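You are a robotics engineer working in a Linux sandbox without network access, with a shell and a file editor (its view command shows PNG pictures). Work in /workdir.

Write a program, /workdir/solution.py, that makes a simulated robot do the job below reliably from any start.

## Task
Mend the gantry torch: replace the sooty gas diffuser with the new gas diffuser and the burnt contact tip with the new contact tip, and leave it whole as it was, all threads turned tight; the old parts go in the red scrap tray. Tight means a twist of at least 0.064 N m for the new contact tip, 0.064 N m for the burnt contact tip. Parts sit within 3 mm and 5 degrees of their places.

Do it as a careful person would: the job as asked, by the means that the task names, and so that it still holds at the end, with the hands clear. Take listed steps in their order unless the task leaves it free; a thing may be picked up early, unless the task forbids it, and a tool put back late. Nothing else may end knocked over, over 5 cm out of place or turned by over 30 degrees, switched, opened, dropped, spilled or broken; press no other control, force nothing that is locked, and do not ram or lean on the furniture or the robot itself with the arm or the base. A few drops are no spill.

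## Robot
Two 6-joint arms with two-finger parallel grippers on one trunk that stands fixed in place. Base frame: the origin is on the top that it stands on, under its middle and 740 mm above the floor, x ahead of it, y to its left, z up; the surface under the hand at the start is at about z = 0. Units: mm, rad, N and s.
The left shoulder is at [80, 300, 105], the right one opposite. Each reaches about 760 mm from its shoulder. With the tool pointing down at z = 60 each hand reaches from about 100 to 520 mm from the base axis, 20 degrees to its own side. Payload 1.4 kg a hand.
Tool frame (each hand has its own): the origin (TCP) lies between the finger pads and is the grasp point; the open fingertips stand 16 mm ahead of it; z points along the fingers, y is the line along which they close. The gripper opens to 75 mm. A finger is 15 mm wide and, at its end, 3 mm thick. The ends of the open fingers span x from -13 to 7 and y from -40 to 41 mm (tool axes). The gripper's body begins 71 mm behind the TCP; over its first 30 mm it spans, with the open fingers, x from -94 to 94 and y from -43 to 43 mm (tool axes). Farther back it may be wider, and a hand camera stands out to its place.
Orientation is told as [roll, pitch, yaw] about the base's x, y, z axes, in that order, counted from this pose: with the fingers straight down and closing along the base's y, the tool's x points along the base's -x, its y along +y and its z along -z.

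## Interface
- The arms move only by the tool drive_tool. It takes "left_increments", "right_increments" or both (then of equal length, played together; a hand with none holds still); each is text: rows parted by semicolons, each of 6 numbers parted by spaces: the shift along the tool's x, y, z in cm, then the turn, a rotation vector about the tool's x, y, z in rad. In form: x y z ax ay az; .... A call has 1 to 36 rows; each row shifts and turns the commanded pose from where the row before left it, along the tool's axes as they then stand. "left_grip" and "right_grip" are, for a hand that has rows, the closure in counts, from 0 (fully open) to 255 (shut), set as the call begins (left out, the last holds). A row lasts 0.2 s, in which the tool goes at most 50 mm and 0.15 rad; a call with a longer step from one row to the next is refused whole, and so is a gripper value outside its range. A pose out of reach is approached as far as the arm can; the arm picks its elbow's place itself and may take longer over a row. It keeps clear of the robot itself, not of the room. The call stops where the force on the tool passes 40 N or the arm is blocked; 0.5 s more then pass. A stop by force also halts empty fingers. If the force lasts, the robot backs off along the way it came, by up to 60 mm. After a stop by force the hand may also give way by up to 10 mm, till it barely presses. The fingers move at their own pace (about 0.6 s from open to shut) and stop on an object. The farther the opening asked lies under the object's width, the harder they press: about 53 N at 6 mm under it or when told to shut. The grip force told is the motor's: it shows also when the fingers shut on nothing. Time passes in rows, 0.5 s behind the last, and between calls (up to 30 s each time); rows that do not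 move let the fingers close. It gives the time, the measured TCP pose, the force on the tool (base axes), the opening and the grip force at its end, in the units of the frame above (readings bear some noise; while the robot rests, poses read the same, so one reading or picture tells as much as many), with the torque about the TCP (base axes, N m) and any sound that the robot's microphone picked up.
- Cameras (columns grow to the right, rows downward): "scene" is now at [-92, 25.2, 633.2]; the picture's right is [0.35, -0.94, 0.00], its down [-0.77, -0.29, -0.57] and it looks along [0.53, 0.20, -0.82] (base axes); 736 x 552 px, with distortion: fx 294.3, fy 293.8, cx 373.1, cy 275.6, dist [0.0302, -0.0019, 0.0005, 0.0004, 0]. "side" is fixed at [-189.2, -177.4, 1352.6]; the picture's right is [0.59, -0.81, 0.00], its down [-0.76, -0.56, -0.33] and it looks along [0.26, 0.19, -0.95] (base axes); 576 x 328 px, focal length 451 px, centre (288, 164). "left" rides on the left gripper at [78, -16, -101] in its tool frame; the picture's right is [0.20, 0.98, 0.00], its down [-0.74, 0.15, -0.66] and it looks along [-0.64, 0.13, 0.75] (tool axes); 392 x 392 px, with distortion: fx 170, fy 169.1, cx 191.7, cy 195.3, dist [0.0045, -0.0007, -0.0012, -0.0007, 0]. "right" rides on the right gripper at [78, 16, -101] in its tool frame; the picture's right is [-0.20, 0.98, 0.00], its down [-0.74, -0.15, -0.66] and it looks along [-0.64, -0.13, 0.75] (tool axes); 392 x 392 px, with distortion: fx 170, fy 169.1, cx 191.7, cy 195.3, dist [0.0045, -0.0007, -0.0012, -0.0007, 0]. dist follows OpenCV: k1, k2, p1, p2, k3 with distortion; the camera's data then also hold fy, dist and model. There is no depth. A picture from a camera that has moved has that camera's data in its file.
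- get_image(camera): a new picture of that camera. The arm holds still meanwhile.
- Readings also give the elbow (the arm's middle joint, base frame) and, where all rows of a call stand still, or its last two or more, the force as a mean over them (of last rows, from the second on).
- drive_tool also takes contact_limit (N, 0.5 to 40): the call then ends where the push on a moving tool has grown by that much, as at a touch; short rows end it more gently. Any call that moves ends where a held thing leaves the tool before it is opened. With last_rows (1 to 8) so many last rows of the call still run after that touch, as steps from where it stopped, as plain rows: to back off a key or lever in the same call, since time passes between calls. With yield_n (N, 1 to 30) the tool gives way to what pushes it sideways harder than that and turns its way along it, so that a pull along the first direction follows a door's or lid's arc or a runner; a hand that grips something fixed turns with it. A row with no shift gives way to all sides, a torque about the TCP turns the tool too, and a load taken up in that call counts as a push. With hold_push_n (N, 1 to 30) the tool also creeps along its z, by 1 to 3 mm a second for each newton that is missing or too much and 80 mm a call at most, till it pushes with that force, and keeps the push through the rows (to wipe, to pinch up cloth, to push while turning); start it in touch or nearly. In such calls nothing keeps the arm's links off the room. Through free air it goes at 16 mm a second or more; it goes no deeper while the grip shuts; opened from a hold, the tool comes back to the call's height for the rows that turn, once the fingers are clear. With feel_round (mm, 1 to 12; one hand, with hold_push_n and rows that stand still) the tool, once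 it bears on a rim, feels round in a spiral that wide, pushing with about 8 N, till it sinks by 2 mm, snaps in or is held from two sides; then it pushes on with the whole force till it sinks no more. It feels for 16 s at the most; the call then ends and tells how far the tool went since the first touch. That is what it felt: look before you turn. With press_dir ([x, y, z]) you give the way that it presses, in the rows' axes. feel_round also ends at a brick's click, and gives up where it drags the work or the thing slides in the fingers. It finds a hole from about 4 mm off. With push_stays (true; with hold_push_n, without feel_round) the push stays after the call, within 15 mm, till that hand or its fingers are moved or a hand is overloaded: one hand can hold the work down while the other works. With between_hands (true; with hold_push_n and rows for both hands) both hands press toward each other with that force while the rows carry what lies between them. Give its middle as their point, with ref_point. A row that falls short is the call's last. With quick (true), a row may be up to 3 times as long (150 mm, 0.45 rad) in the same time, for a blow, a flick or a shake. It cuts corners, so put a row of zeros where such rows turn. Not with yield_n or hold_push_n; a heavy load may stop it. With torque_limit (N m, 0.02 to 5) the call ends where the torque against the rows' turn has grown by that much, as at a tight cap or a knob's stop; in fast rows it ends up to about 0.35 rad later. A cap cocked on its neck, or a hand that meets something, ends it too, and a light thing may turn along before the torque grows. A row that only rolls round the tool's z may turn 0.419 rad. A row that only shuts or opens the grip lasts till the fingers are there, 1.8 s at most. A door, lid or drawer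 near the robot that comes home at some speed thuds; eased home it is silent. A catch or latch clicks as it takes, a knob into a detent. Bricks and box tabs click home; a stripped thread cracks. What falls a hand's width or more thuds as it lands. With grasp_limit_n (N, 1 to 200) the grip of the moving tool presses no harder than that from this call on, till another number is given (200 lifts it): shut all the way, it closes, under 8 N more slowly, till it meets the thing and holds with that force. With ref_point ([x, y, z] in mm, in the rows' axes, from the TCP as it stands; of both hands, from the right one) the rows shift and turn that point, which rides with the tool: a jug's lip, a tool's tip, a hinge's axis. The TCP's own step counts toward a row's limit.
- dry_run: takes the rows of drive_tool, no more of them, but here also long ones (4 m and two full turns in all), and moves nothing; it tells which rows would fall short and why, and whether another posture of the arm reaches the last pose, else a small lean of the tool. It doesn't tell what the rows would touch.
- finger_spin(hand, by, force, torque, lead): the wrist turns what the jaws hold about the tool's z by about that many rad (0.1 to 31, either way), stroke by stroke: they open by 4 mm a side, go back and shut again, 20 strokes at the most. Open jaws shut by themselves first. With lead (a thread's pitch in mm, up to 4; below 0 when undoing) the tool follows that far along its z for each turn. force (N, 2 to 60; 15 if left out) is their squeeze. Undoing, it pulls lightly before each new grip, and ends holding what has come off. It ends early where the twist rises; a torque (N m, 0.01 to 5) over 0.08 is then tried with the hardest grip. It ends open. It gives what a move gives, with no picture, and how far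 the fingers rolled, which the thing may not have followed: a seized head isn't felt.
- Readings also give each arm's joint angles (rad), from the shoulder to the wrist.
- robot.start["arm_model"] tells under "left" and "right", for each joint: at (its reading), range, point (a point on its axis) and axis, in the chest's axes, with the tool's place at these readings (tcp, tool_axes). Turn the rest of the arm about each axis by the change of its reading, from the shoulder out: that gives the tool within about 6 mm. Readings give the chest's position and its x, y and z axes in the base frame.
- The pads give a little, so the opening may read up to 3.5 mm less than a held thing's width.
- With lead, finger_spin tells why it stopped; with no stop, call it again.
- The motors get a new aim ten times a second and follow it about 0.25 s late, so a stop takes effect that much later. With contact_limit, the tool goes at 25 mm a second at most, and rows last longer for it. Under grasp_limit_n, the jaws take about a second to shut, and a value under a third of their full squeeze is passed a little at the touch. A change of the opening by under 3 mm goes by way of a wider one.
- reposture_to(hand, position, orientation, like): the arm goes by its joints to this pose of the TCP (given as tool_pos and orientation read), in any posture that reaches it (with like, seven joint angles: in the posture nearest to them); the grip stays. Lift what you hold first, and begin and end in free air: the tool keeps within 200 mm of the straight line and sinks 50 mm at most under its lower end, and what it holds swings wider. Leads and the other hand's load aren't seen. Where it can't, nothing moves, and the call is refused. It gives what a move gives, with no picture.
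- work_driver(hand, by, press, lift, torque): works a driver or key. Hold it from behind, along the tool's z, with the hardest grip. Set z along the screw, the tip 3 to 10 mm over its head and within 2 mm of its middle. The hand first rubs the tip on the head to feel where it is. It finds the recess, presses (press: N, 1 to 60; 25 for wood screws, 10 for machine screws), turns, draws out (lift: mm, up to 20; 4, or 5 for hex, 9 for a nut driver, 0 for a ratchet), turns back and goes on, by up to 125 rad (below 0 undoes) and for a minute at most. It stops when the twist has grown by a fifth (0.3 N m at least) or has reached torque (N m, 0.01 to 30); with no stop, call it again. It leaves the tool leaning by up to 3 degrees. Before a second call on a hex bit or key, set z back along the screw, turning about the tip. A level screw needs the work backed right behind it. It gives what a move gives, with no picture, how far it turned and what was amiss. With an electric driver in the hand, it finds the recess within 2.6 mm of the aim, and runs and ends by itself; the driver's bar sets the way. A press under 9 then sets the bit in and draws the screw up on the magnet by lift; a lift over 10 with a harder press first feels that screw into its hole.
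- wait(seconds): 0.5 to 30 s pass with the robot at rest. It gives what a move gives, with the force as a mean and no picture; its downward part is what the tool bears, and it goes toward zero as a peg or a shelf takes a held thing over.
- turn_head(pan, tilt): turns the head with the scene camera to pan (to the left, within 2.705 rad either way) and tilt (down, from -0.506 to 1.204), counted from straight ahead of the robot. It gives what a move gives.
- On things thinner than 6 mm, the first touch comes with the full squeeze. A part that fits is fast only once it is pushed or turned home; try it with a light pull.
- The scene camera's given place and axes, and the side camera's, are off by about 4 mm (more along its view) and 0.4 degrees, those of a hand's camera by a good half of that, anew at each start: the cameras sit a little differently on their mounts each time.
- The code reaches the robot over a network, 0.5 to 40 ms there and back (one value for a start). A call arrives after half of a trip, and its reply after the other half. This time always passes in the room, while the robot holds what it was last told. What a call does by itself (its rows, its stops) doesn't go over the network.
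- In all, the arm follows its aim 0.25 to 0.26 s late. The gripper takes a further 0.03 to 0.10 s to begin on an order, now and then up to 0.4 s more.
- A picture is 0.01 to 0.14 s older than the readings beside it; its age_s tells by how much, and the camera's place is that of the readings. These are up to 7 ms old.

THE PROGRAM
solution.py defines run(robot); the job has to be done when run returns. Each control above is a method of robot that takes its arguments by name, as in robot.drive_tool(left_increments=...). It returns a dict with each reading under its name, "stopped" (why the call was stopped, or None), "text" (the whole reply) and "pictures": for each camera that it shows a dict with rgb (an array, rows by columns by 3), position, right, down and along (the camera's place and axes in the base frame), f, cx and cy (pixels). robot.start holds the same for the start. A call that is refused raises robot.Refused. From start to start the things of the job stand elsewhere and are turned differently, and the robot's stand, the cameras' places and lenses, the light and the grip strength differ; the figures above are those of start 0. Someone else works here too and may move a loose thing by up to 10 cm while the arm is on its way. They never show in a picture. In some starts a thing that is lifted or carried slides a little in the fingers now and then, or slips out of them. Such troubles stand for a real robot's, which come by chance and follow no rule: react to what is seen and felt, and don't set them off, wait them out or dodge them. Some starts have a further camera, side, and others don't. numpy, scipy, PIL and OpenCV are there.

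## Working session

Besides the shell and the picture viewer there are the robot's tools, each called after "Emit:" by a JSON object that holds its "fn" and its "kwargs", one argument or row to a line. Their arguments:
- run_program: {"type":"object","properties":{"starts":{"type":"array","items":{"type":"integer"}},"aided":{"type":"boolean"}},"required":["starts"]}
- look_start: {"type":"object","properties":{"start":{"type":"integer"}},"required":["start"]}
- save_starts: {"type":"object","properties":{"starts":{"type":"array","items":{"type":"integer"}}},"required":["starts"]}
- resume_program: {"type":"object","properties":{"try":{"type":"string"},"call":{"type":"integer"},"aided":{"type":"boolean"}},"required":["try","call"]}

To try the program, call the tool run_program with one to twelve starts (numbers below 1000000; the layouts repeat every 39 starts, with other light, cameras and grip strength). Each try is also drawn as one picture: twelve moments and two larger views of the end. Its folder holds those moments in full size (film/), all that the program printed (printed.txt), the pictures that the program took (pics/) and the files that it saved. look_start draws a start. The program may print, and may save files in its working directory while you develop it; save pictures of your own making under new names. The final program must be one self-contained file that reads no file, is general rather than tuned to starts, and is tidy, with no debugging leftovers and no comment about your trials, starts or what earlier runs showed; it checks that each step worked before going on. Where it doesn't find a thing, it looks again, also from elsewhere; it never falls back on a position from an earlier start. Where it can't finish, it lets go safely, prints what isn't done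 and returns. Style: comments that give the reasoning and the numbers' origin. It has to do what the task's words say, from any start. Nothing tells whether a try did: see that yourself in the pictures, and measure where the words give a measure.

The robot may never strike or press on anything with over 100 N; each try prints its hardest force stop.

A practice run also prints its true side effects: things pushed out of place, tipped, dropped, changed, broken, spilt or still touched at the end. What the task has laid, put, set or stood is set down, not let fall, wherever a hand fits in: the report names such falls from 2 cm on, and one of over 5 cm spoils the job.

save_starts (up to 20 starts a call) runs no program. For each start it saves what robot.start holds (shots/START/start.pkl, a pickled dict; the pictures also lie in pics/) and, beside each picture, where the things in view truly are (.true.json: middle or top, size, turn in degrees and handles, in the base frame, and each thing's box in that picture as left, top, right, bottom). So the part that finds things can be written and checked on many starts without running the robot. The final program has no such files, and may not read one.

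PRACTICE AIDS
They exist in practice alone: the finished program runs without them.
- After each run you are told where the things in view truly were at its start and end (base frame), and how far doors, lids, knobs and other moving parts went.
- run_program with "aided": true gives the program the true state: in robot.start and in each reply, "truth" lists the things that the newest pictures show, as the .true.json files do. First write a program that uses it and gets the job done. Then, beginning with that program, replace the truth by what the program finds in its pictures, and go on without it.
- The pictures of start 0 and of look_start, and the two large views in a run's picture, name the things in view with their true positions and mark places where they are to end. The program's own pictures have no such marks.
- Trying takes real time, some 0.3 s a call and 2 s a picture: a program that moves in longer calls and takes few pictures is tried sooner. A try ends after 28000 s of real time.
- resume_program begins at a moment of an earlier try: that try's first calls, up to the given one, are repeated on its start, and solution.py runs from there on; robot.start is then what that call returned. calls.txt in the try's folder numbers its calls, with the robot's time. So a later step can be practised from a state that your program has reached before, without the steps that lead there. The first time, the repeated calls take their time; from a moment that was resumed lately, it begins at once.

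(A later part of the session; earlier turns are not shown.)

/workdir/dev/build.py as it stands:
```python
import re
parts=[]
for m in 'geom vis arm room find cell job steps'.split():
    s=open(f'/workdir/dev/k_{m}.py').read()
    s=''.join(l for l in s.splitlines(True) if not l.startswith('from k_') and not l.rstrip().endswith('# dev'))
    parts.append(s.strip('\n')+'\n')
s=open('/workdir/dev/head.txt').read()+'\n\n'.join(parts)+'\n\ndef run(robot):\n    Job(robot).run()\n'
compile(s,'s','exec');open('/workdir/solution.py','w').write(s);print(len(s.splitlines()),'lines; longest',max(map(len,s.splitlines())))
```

View /workdir/pics/s.png

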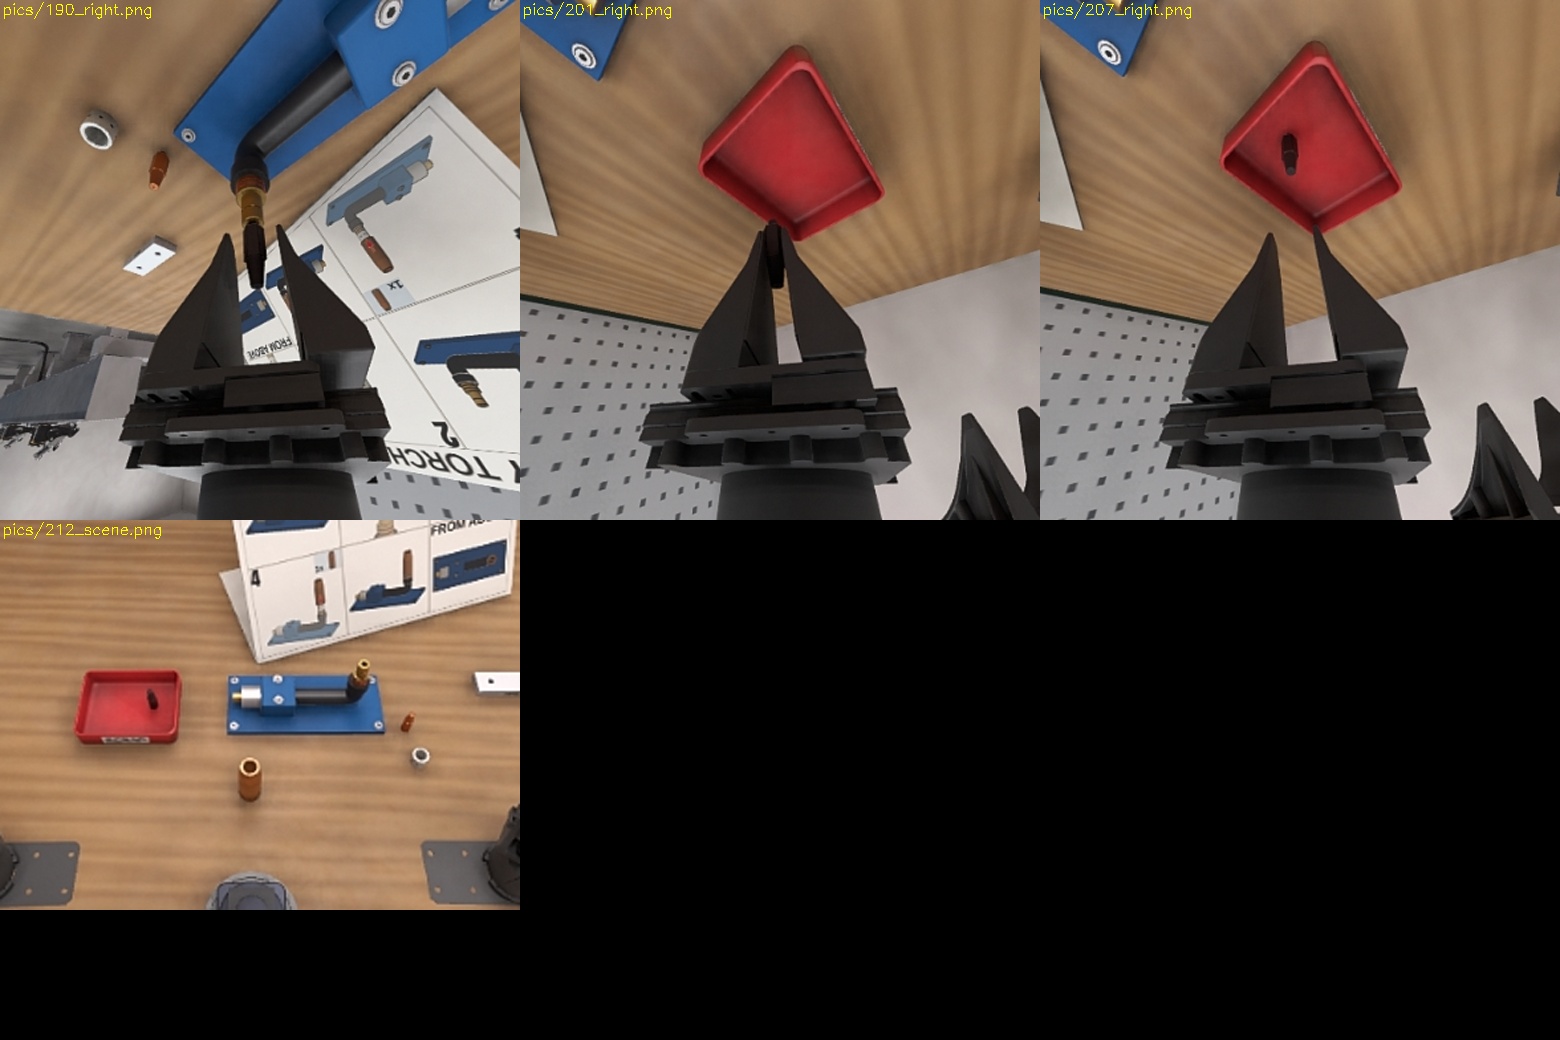

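```bash
cd /workdir/runs/029_start30; ls pics | grep png | sed -n '1,18p' | tr '\n' ' '; sed -n '28,56p' calls.txt | tr '\n' ';'; python3 - <<'EOF'
import cv2,glob,numpy as np
F=sorted(glob.glob('pics/*.png'))
F=[f for f in F if 34<=int(f.split('/')[1].split('_')[0])<=112 and 'side' not in f]
T=[]
for f in F[:9]:
    i=cv2.imread(f)
    i=i[240:380,320:460] if i.shape[1]>500 else i[20:280,70:330]
    i=cv2.resize(i,(520,520*i.shape[0]//i.shape[1]),interpolation=cv2.INTER_CUBIC);c=np.zeros((520,520,3),np.uint8);c[:i.shape[0]]=i
    cv2.putText(c,f,(2,14),0,.5,(0,255,255));T.append(c)
while len(T)%3:T.append(T[0]*0)
cv2.imwrite('/workdir/pics/s.png',np.vstack([np.hstack(T[k:k+3]) for k in range(0,len(T),3)]))
EOF
```

```text
000_left.png 000_right.png 000_scene.png 000_side.png 010_scene.png 014_right.png 018_right.png 023_right.png 031_left.png 035_left.png 039_left.png 044_scene.png 049_right.png 060_right.png 071_scene.png 072_scene.png 077_right.png 110_right.png 28 64.1 s dry_run;29 71.9 s drive_tool;30 71.9 s get_image;31 72.3 s dry_run;32 80.0 s drive_tool;33 81.8 s drive_tool;34 81.8 s get_image;35 86.3 s drive_tool;36 86.4 s dry_run;37 92.0 s drive_tool;38 92.0 s get_image;39 95.4 s drive_tool;40 97.0 s drive_tool;41 98.5 s drive_tool;42 101.2 s drive_tool;43 104.4 s drive_tool;44 105.2 s dry_run;45 110.1 s drive_tool;46 110.1 s get_image;47 113.0 s drive_tool;48 115.1 s drive_tool;49 116.7 s drive_tool;50 118.0 s drive_tool;51 120.7 s drive_tool;52 121.2 s dry_run;53 129.0 s drive_tool;54 131.1 s drive_tool;55 131.1 s get_image;56 133.2 s get_image;
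```

View /workdir/pics/s.png

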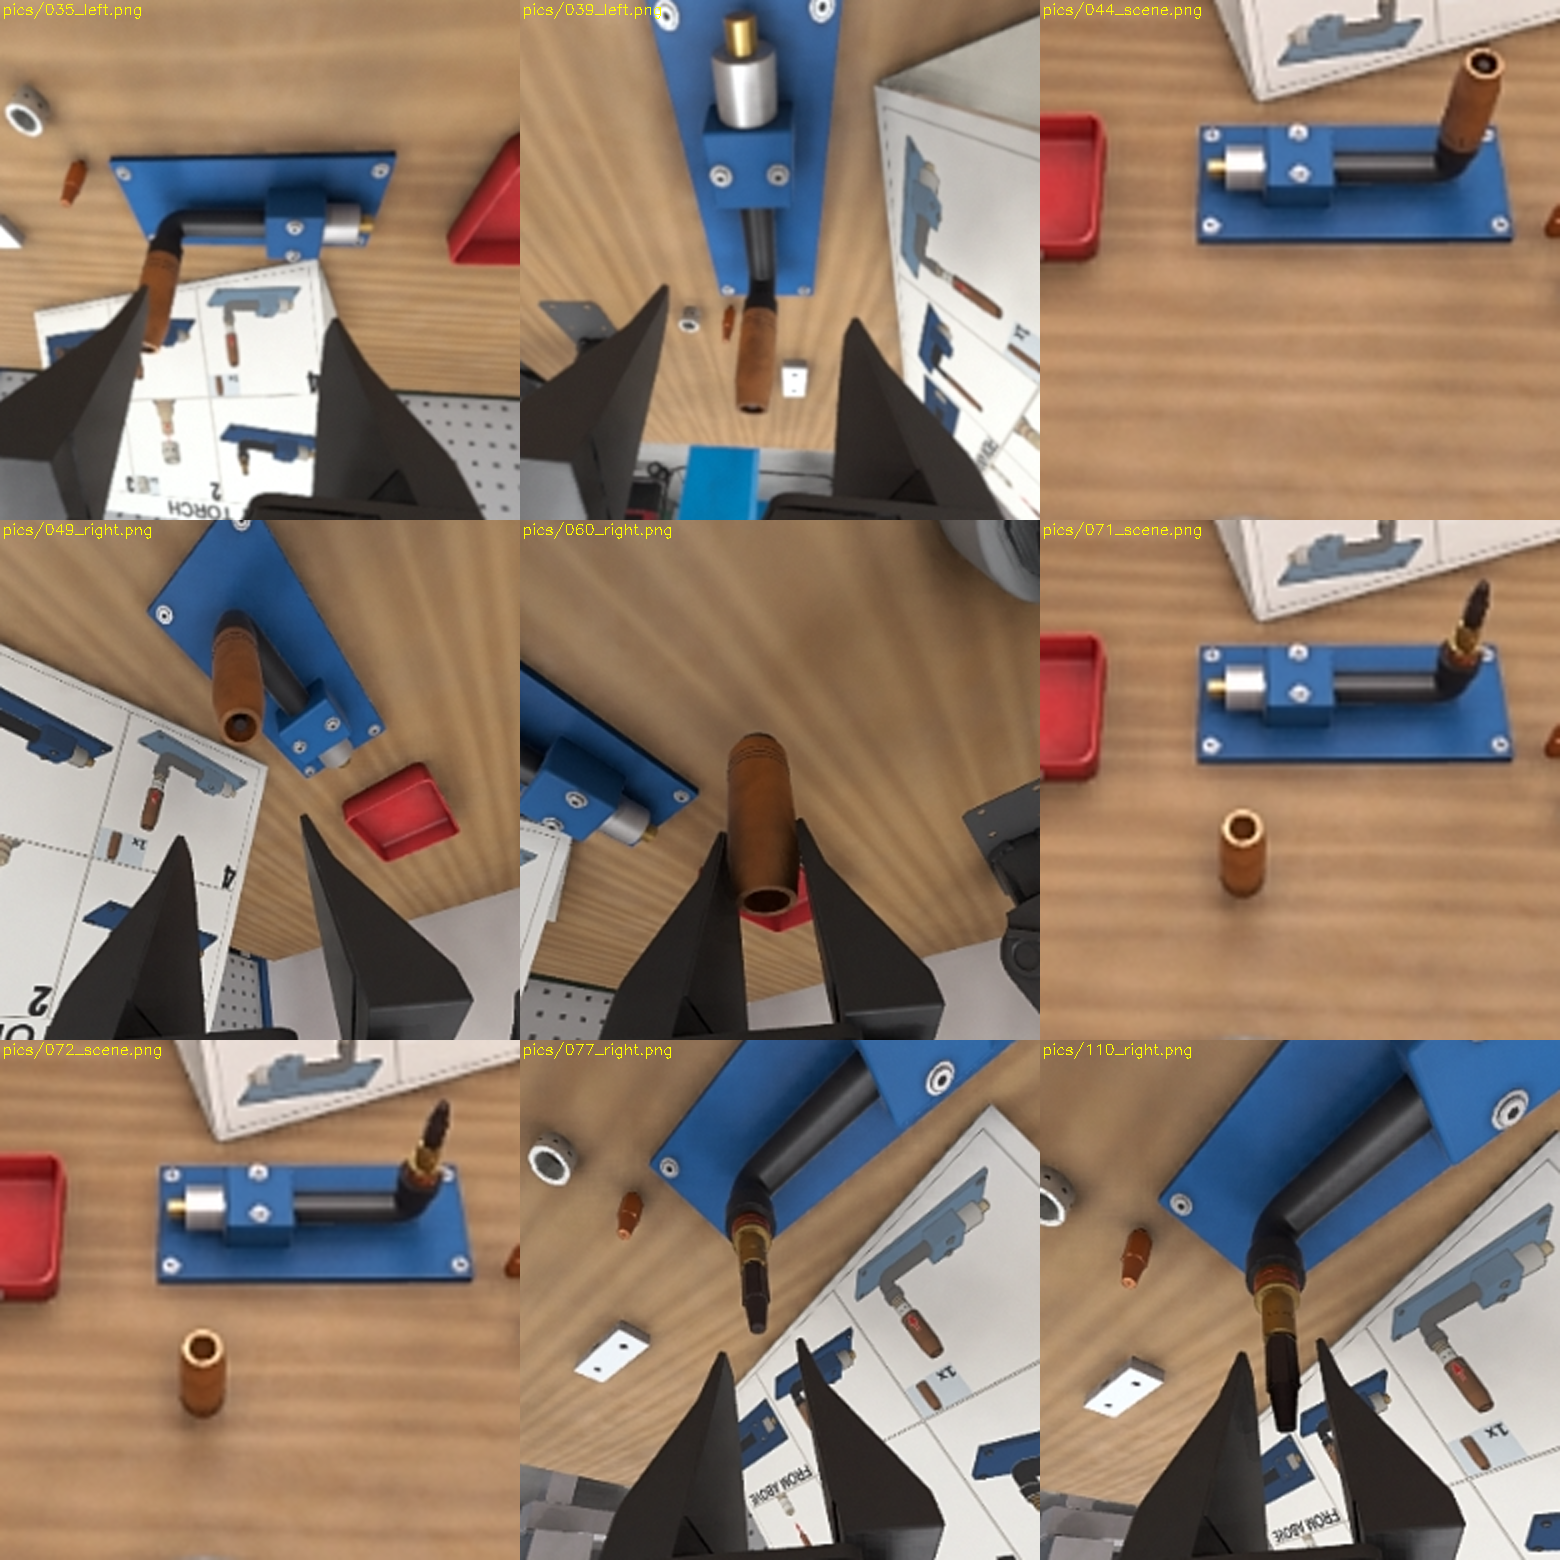

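```bash
cd /workdir/runs; cp ../solution.py ../dev/solution_v1.py; python3 - <<'EOF'
import cv2,glob,numpy as np
T=[]
for f in ['029_start30/pics/060_right.png']+[sorted(g for g in glob.glob(d+'/pics/*.png') if 'side' not in g)[12] for d in ('029_start29','029_start27')]:
    i=cv2.imread(f)[110:260,120:270];i=cv2.resize(i,(520,520),interpolation=cv2.INTER_CUBIC);cv2.putText(i,f,(2,14),0,.5,(0,255,255));T.append(i)
cv2.imwrite('/workdir/pics/s.png',np.hstack(T))
EOF
cat > /workdir/solution.py <<'EOF'
import sys
sys.path.insert(0,'/workdir/dev')
import wrap
from wrap import *
def run(robot):
    def short(j):
        j.lost_over_torch=False
        j.prepare();j.take_nozzle_off()
    Job.run=short
    wrap.run(robot)
EOF
```

```text
(no output)
```

View /workdir/pics/s.png

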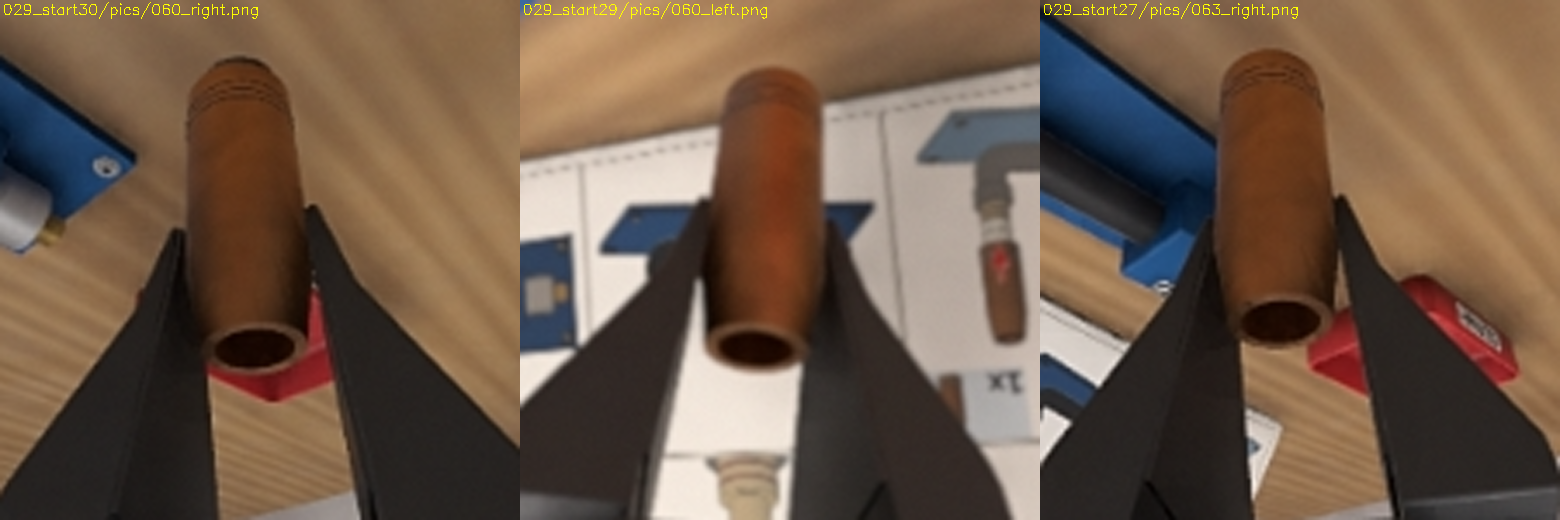

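Emit:
{"fn": "run_program", "kwargs": {
  "starts": [30,69,108],
  "aided": true
}}

```text
start 30: the program ran to its end; ended at 132 s after 57 calls; force stops 0; side effects: none; picture: runs/030_start30/film.png
truly, at the start (base frame, mm): new gas diffuser middle [196.0, -216.0, 10.0], turned 108.0 degrees; new contact tip middle [241.0, -206.0, 23.0], turned -5.0 degrees; long copper nozzle middle [280.0, -140.0, 103.0], turned -90.0 degrees; scrap top [270.0, 160.0, 4.0], turned -90.0 degrees; leaflet middle [504.0, -181.0, 133.0], turned -72.0 degrees; red scrap tray middle [270.0, 160.0, 16.0], turned -90.0 degrees
truly, at the end (base frame, mm): new gas diffuser middle [196.0, -216.0, 10.0], turned 108.0 degrees; new contact tip middle [241.0, -206.0, 23.0], turned -5.0 degrees; long copper nozzle middle [159.0, 3.0, 38.0], turned -90.0 degrees; sooty gas diffuser middle [280.0, -140.0, 89.0], turned -90.0 degrees; burnt contact tip middle [280.0, -140.0, 117.0], turned -90.0 degrees; scrap top [270.0, 160.0, 4.0], turned -90.0 degrees; red scrap tray middle [270.0, 160.0, 16.0], turned -90.0 degrees; leaflet middle [504.0, -181.0, 133.0], turned -72.0 degrees
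calls 57 pics 11 time 131.9 cpu 15

start 69: the program ran to its end; ended at 129 s after 54 calls; force stops 0; side effects: none; picture: runs/030_start69/film.png
truly, at the start (base frame, mm): new gas diffuser middle [196.0, -216.0, 10.0], turned 108.0 degrees; new contact tip middle [241.0, -206.0, 23.0], turned -5.0 degrees; long copper nozzle middle [280.0, -140.0, 103.0], turned -90.0 degrees; scrap top [270.0, 160.0, 4.0], turned -90.0 degrees; leaflet middle [504.0, -181.0, 133.0], turned -72.0 degrees; red scrap tray middle [270.0, 160.0, 16.0], turned -90.0 degrees
truly, at the end (base frame, mm): new gas diffuser middle [196.0, -216.0, 10.0], turned 108.0 degrees; new contact tip middle [241.0, -206.0, 23.0], turned -5.0 degrees; long copper nozzle middle [155.0, -5.0, 38.0], turned -90.0 degrees; sooty gas diffuser middle [280.0, -140.0, 89.0], turned -90.0 degrees; burnt contact tip middle [280.0, -140.0, 117.0], turned -90.0 degrees; scrap top [270.0, 160.0, 4.0], turned -90.0 degrees; red scrap tray middle [270.0, 160.0, 16.0], turned -90.0 degrees; leaflet middle [504.0, -181.0, 133.0], turned -72.0 degrees
calls 54 pics 11 time 129.2 cpu 16

start 108: the program ran to its end; ended at 129 s after 54 calls; force stops 0; side effects: none; picture: runs/030_start108/film.png
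truly, at the start (base frame, mm): new gas diffuser middle [196.0, -216.0, 10.0], turned 108.0 degrees; new contact tip middle [241.0, -206.0, 23.0], turned -5.0 degrees; long copper nozzle middle [280.0, -140.0, 103.0], turned -90.0 degrees; scrap top [270.0, 160.0, 4.0], turned -90.0 degrees; leaflet middle [504.0, -181.0, 133.0], turned -72.0 degrees; red scrap tray middle [270.0, 160.0, 16.0], turned -90.0 degrees
truly, at the end (base frame, mm): new gas diffuser middle [196.0, -216.0, 10.0], turned 108.0 degrees; new contact tip middle [241.0, -206.0, 23.0], turned -5.0 degrees; long copper nozzle middle [153.0, -9.0, 38.0], turned -94.0 degrees; sooty gas diffuser middle [280.0, -140.0, 89.0], turned -89.0 degrees; burnt contact tip middle [280.0, -140.0, 117.0], turned -90.0 degrees; scrap top [270.0, 160.0, 4.0], turned -90.0 degrees; red scrap tray middle [270.0, 160.0, 16.0], turned -90.0 degrees; leaflet middle [504.0, -181.0, 133.0], turned -72.0 degrees
calls 54 pics 11 time 128.9 cpu 14
```

```bash
cd /workdir/dev && python3 build.py && wc -l ../solution.py && wc -l k_*.py && cat k_steps.py
```

```text
2113 lines; longest 126
2113 ../solution.py
   255 k_arm.py
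   300 k_cell.py
   311 k_find.py
   155 k_geom.py
   277 k_job.py
   169 k_room.py
   350 k_steps.py
    43 k_test.py
   292 k_vis.py
  2152 total
from k_job import *

# ---------------------------------------------------------------------------
# The job
# ---------------------------------------------------------------------------

HOLDER_TOP = 101.0
PITCH = 1.0  # mm; a right-hand thread of four turns
FIRST_TWIST = -np.radians(45)
# Places to try for an opening, in steps along and across the hand's heading. The camera
# measures a held part well across its line of sight, less well along it.
HOPS = [(0, 0), (0, 0), (1, 0), (-1, 0), (0, 0), (2, 0), (-2, 0), (0, 1), (0, -1),
        (1, 1), (-1, -1), (1, -1), (-1, 1), (3, 0), (-3, 0)]
HOP = 1.7  # mm; the chamfers catch a tip or diffuser from about 1.4 mm off
# Squeezed with 22 N, the hexagon slips round in the pads near 0.3 N m, which spares the
# thread. The twist is read to about 0.03 N m, so one that reads 0.17 N m over the joints'
# friction is well above the 0.064 N m that are asked.
TIGHTENING_FORCE, TIGHT_TWIST = 22, 0.17


class Job(Handler):
    # -- threads

    def turning_plans(self, part, way_round, goals=None):
        """Plans whose arc turns the tip by two flats, or by one where there is no room for that."""
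        plans, opening = [], part.width + 17
        for rank, held in enumerate(grips_on(part, (0.28, 0.42, 0.18))):
            for arm in self.arms:
                room = self.room(arm, part)
                ways = {way.spin: way for way in self.ways(room, part, part.frame, held, opening)}
                stranded = goals and not any(self.ways(room, part, goal, held, opening) for goal in goals(arm))
                for first, steps in np.ndindex(len(HEADINGS), 9):
                    arc = [ways.get(HEADINGS[(first + way_round * i) % len(HEADINGS)]) for i in range(steps + 1)]
                    if steps in (4, 8) and all(arc):
                        cost = np.mean([way.cost for way in arc]) + 3 * rank + 25 * (steps == 4) + 60 * bool(stranded)
                        plans.append(Plan(cost, arm, held, opening, arc[0], [way.hand for way in arc]))
        return sorted(plans, key=lambda plan: plan.cost)

    def holds_fast(self, arm):
        """A light pull: a thread keeps the hand within a millimetre, else it rises by 4 to 8."""
        arm.follow([arm.link], free=False)
        before = arm.hand
        arm.move(raised(before, 8), stride=4.0, free=False)
        self.rose = arm.hand[2, 3] - before[2, 3]  # dev
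        return arm.hand[2, 3] - before[2, 3] < 2.8

    def swing_back(self, plan, arc):
        plan.arm.jaws(plan.opening)
        plan.arm.move(*arc[::-1], stride=35.0)

    def unscrew(self, part, goals):
        """Turns the tip out stroke by stroke, and ends holding it."""
        plan = self.approach(part, self.turning_plans(part, 1, goals))
        arm, planned = plan.arm, part.frame[2, 3]
        gain = PITCH * (len(plan.arc) - 1) / len(HEADINGS)
        for stroke in range(int(8 * PITCH / gain)):
            arc = [raised(hand, part.frame[2, 3] - planned) for hand in plan.arc]
            if stroke % 4 == 0:
                self.look(arm)
            self.grip_on_torch(arm, part, arc[0], plan.held)
            arm.move(*[raised(hand, gain) for hand in arc[1:]], stride=35.0, free=False)
            part.frame = raised(part.frame, min(gain, part.seat + part.play - part.frame[2, 3]))
            if part.frame[2, 3] > part.seat + 2.5:
                held = inverse(arm.hand) @ part.frame
                if not self.holds_fast(arm):
                    part.frame = arm.hand @ held
                    self.lift(arm, part, raised(arc[-1], 45))
                    return arm
            arm.follow([arm.link], free=False)
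            self.swing_back(plan, arc[:-1])
        raise Trouble(f"the {part.name} does not come out")

    def tighten(self, part):
        """Turns the tip in until two strokes in a row meet the twist of its seat."""
        plan = self.approach(part, self.turning_plans(part, -1))
        arm, planned, felt = plan.arm, part.frame[2, 3], 0
        gain = PITCH * (len(plan.arc) - 1) / len(HEADINGS)

        def twist_at(hand):
            arm.move(hand, stride=35.0, free=False)
            return arm.reply[arm.name + "_ft_torque"][2]

        self.look(arm)
        arm.move(plan.arc[0], stride=10.0)
        friction = max(np.mean([twist_at(hand) for hand in plan.arc[1:]]), 0.03)  # with open jaws
        self.friction = friction  # dev
        self.swing_back(plan, plan.arc[:-1])
        for stroke in range(int(8 * PITCH / gain)):
            arc = [raised(hand, part.frame[2, 3] - planned) for hand in plan.arc]
            if stroke % 4 == 3:
                self.look(arm)
            overdue = stroke * gain > part.play + 1  # then the pads may be slipping early
            self.grip_on_torch(arm, part, arc[0], plan.held, TIGHTENING_FORCE * (1.6 if overdue else 1))
            self.twists = []  # dev
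            if part.frame[2, 3] > part.seat + 1.2:
                step = len(arc) - 1
                arm.move(*[raised(hand, -1.5) for hand in arc[1:]], stride=35.0, free=False)
            else:  # the twist shows for some 20 degrees before the hexagon slips; it is read every 15
                for step in range(1, len(arc)):
                    twist = twist_at(raised(arc[step], -1.5)) - friction
                    self.twists.append(round(twist, 2))  # dev
                    if twist > TIGHT_TWIST:
                        break
                felt = felt + 1 if twist > TIGHT_TWIST else 0
            part.frame = raised(part.frame, max(-gain, part.seat - part.frame[2, 3]))
            if felt == 2:
                arm.jaws(plan.opening)
                arm.move(raised(arm.hand, 45), stride=12.0)
                return arm
            self.swing_back(plan, arc[:step])
        raise Trouble(f"the {part.name} does not get tight")

    # -- putting parts on

    def foot_height(self, arm):
        return (arm.hand @ arm.held)[2, 3]

    def tries(self, arm, entry, depth, hop, twist=0.0):
        """Brings the load over the torch and lowers it at one place after another, aiming
        `depth` below the height `entry` at which it may catch. Yields each time, with the
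        hand's pose for its foot at height 0."""
        part = arm.load
        _, way, _ = self.bring(arm, [part.home], twist)
        clear = max(entry, *(other.seat + other.length for other in self.things if other.mounted), HOLDER_TOP) + 5
        for count, offset in enumerate(HOPS):
            if count in (5, 10):  # it may have slid since it was measured
                arm.move(raised(arm.hand, way.hover[2, 3] - arm.hand[2, 3]), stride=10.0)
                self.measure_load(arm, self.look(arm))
            hand = about_axis(way.spin) @ pose((*hop * np.array(offset), 0)) @ inverse(arm.held)
            if count % 5 == 0:
                arm.move(raised(hand, clear), stride=10.0)
                self.look(arm)
                arm.settle(raised(hand, clear), 0.8, arm.held[:3, 3])
            arm.move(raised(hand, entry + 4), stride=10.0)
            arm.settle(raised(hand, entry + 4), 0.5, arm.held[:3, 3], height=1.2)
            arm.move(raised(hand, entry - depth), stride=3.0, free=False)
            self.check_grip(arm, part)
            stopped_at = self.foot_height(arm)
            yield hand
            if count < 2 and abs(stopped_at - entry) < 4:
                # It stood on the rim, whose height is known. That tells where it sits along the
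                # camera's line of sight (doubt 2 mm; the height is felt to 0.5 mm).
                sight = unit(carry(arm.held, part.middle) - arm.mount[:3, 3])
                rise = sight @ hand[2, :3]
                arm.held = pose(sight * (entry - stopped_at) * rise / (rise**2 + (0.5 / 2) ** 2)) @ arm.held
            arm.move(raised(arm.hand, entry + 5 - self.foot_height(arm)), stride=4.0, free=False)
        raise Trouble(f"the {part.name} does not go on")

    def leave_mounted(self, arm):
        part = arm.load
        part.mounted, part.frame = True, raised(part.home, part.play)
        self.let_go(arm, part, 55 * UP)

    def slide_on(self, arm, entry, hop):
        """Slides the diffuser or the nozzle down the torch until it rests."""
        part = arm.load
        rest, jams = part.seat + part.play, 0
        for hand in self.tries(arm, entry, 8, hop):
            if self.foot_height(arm) < entry - 3.5:
                arm.move(raised(hand, rest - 3), stride=4.0, free=False)
                if self.foot_height(arm) < rest + 5:
                    return self.leave_mounted(arm)
                jams += 1
                if jams == 4:  # it is held aslant, and wants a fresh grip
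                    raise Trouble(f"the {part.name} jams on the way down")

    def start_thread(self, arm):
        """Sets the tip into the holder and turns it, until a pull shows that the thread has it."""
        for hand in self.tries(arm, HOLDER_TOP, 7, HOP, FIRST_TWIST):
            if norm((arm.hand @ arm.held - hand @ arm.held)[:2, 3]) > 3.2:
                continue  # it has skidded along the rim
            arm.move(*[about_axis(FIRST_TWIST * i / 3) @ raised(hand, HOLDER_TOP - 7) for i in (1, 2, 3)], free=False)
            if self.holds_fast(arm):
                return self.leave_mounted(arm)

    def press_home(self, part):
        """Takes a fresh, centred grip and presses the nozzle over its O-rings. The joints give,
        so the aim goes ever deeper: one step beyond the snap, or to twice the rings' force."""
        plan = self.approach(part, self.plans(part, grips_on(part, (0.15, 0.28, 0.42)), lambda arm: [part.home]))
        arm, hand = plan.arm, plan.way.hand
        self.look(arm)
        self.grip_on_torch(arm, part, hand, plan.held, 40)
        snapped = False
        for depth in range(14, 50, 5):
            arm.move(raised(hand, -depth), stride=4.0, free=False)
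            if snapped or arm.reply[arm.name + "_ft_force"][2] > 24:
                break
            snapped = "snap" in arm.reply["text"]
        snapped = snapped or "snap" in arm.reply["text"]
        self.let_go(arm, part, 55 * UP)
        return arm, snapped

    # -- the steps; each takes up from wherever an earlier go at it ended

    def locate(self, part):
        """Brings the knowledge of the bench up to date, and finds the part if it is lost."""
        if part.frame is None:
            self.search(part, self.lost_over_torch)
        else:
            self.survey()

    def check_on_torch(self, arm, part, expected):
        share = self.share_seen(self.look(arm), part, part.frame if expected else part.home)
        self.share = share  # dev
        if (share > 0.5) != expected:
            part.mounted, part.frame = False, None
            raise Trouble(f"the {part.name} is {'not' if expected else 'still'} on the torch")

    def take_nozzle_off(self):
        part = self.nozzle
        self.locate(part)
        if part.mounted:
            plans = self.plans(part, grips_on(part, UPRIGHT_LEANS[:4]), lambda arm: self.spots_for(arm, part, [pose()]))
            self.put_aside(self.take_off(part, plans))
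            self.search(part)

    def tray_spots(self, part, postures):
        return [self.tray.frame @ pose((x, y, Tray.FLOOR) - carry(posture, part.middle) * FLAT) @ posture
                for y in (-30, 30, 0) for x in (0,) for posture in postures]

    def scrap(self, part):
        self.locate(part)
        if self.tray.frame is None:
            self.search(self.tray)
        if self.in_tray(part):
            return
        postures = part.postures[:1] if part.standing else part.postures[1::6]

        def goals(arm):
            return self.tray_spots(part, postures)

        if not part.mounted:
            arm = self.fetch(part, goals, upright=False)
        elif part is self.old_tip:
            arm = self.unscrew(part, goals)
        else:
            arm = self.take_off(part, self.plans(part, grips_on(part, UPRIGHT_LEANS[:4]), goals))
        for _ in range(4):
            goal, way, view = self.bring(arm, goals(arm), count=len(goals(arm)))
            expected = self.tray.frame
            if not self.sees(view, self.tray, arm):
                self.search(self.tray)
            elif norm((self.tray.frame - expected)[:3, 3]) < 8:
                break
        else:
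            raise Trouble("the scrap tray is not where it seemed")
        self.set_down(arm, goal, way)
        self.check_scrapped(arm, part)

    def check_scrapped(self, arm, part):
        view = self.look(arm)
        floor = painted(view, [Solid(pose(part.frame[:3, 3]), 0, 10, radius=40).outline()])
        size = painted(view, [carry(part.frame, piece) for piece in part.pieces]).sum()
        share = (soot(*tones(view)) * floor * self.shown(view, arm, part)).sum() / size
        self.share = share  # dev
        if share < 0.2:
            part.frame = None
            raise Trouble(f"the {part.name} is not seen in the tray")

    def fit_diffuser(self):
        part = self.new_diffuser
        self.locate(part)
        if not part.mounted:
            arm = self.fetch(part, lambda arm: [part.home])
            self.slide_on(arm, HOLDER_TOP, HOP)
            self.check_on_torch(arm, part, True)

    def fit_tip(self):
        part = self.new_tip
        self.locate(part)
        if not part.mounted:
            self.start_thread(self.fetch(part, lambda arm: [part.home], twist=FIRST_TWIST))
            self.park()
        self.check_on_torch(self.tighten(part), part, True)

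    def fit_nozzle(self):
        part = self.nozzle
        self.locate(part)
        if not part.mounted:
            self.slide_on(self.fetch(part, lambda arm: [part.home]), self.new_diffuser.seat + 20, 1.5 * HOP)
            self.park()
        arm, snapped = self.press_home(part)
        frame, agreeing = part.fit_outline(self.look(arm), arm, raised(part.home, 3), (0.5, 0.5, 6, 0.01, 0.01))
        self.fitted = step_of(inverse(part.home) @ frame), agreeing  # dev
        proud = max(frame[2, 3] - part.seat, 0)  # a picture tells it to some 2 mm
        part.frame = raised(part.home, proud)
        if agreeing < 30:
            self.check_on_torch(arm, part, True)
        if proud > (5 if snapped else 2.5):
            raise Trouble("the nozzle is not home")

    def recover(self):
        """After trouble: whatever is still held is set down, and the arms are parked."""
        if self.base is None:
            return
        reply = self.robot.wait(seconds=1.5)  # jaws that have lost their part are shut by then
        for arm in self.arms:
            arm.take(reply)
            near_torch = norm(arm.hand[:2, 3]) < 40
            if not is_parked(arm):
                self.lost_over_torch = near_torch
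                arm.troubled.append(arm.link)
            if arm.load and not arm.holds(arm.load):
                arm.load = None
            if not arm.load and arm.opening < 40 and (near_torch or arm.hand[2, 3] < 60):
                arm.jaws(arm.opening + 14)
        self.rise()
        self.park()
        for arm in self.arms:
            if arm.load:
                self.put_aside(arm)
        self.park()

    def prepare(self):
        if self.base is None:
            self.set_up()
        for arm in self.arms:
            if not arm.calibrated:
                self.calibrate(arm)
        for thing in self.tray, self.new_tip, self.new_diffuser:
            if thing.frame is None:
                self.search(thing)

    def attempt(self, name, step):
        for count in range(6):
            try:
                if count:
                    self.recover()
                step()
                return True
            except (Trouble, self.robot.Refused) as trouble:
                print(f"Trouble in the step '{name}': {trouble}")
        return False

    def run(self):
        self.lost_over_torch = False
        steps = [("find the torch, the tray and the new parts", self.prepare),
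                 ("take the nozzle off", self.take_nozzle_off),
                 ("put the burnt contact tip in the scrap tray", lambda: self.scrap(self.old_tip)),
                 ("put the sooty gas diffuser in the scrap tray", lambda: self.scrap(self.old_diffuser)),
                 ("fit the new gas diffuser", self.fit_diffuser),
                 ("screw the new contact tip in tight", self.fit_tip),
                 ("put the nozzle back on", self.fit_nozzle),
                 ("take the hands clear", self.park)]
        for index, (name, step) in enumerate(steps):
            if not self.attempt(name, step):
                self.attempt("let go safely", self.recover)
                print("Not done:", "; ".join(name for name, _ in steps[index:]))
                return
        print("The torch is mended.")
```

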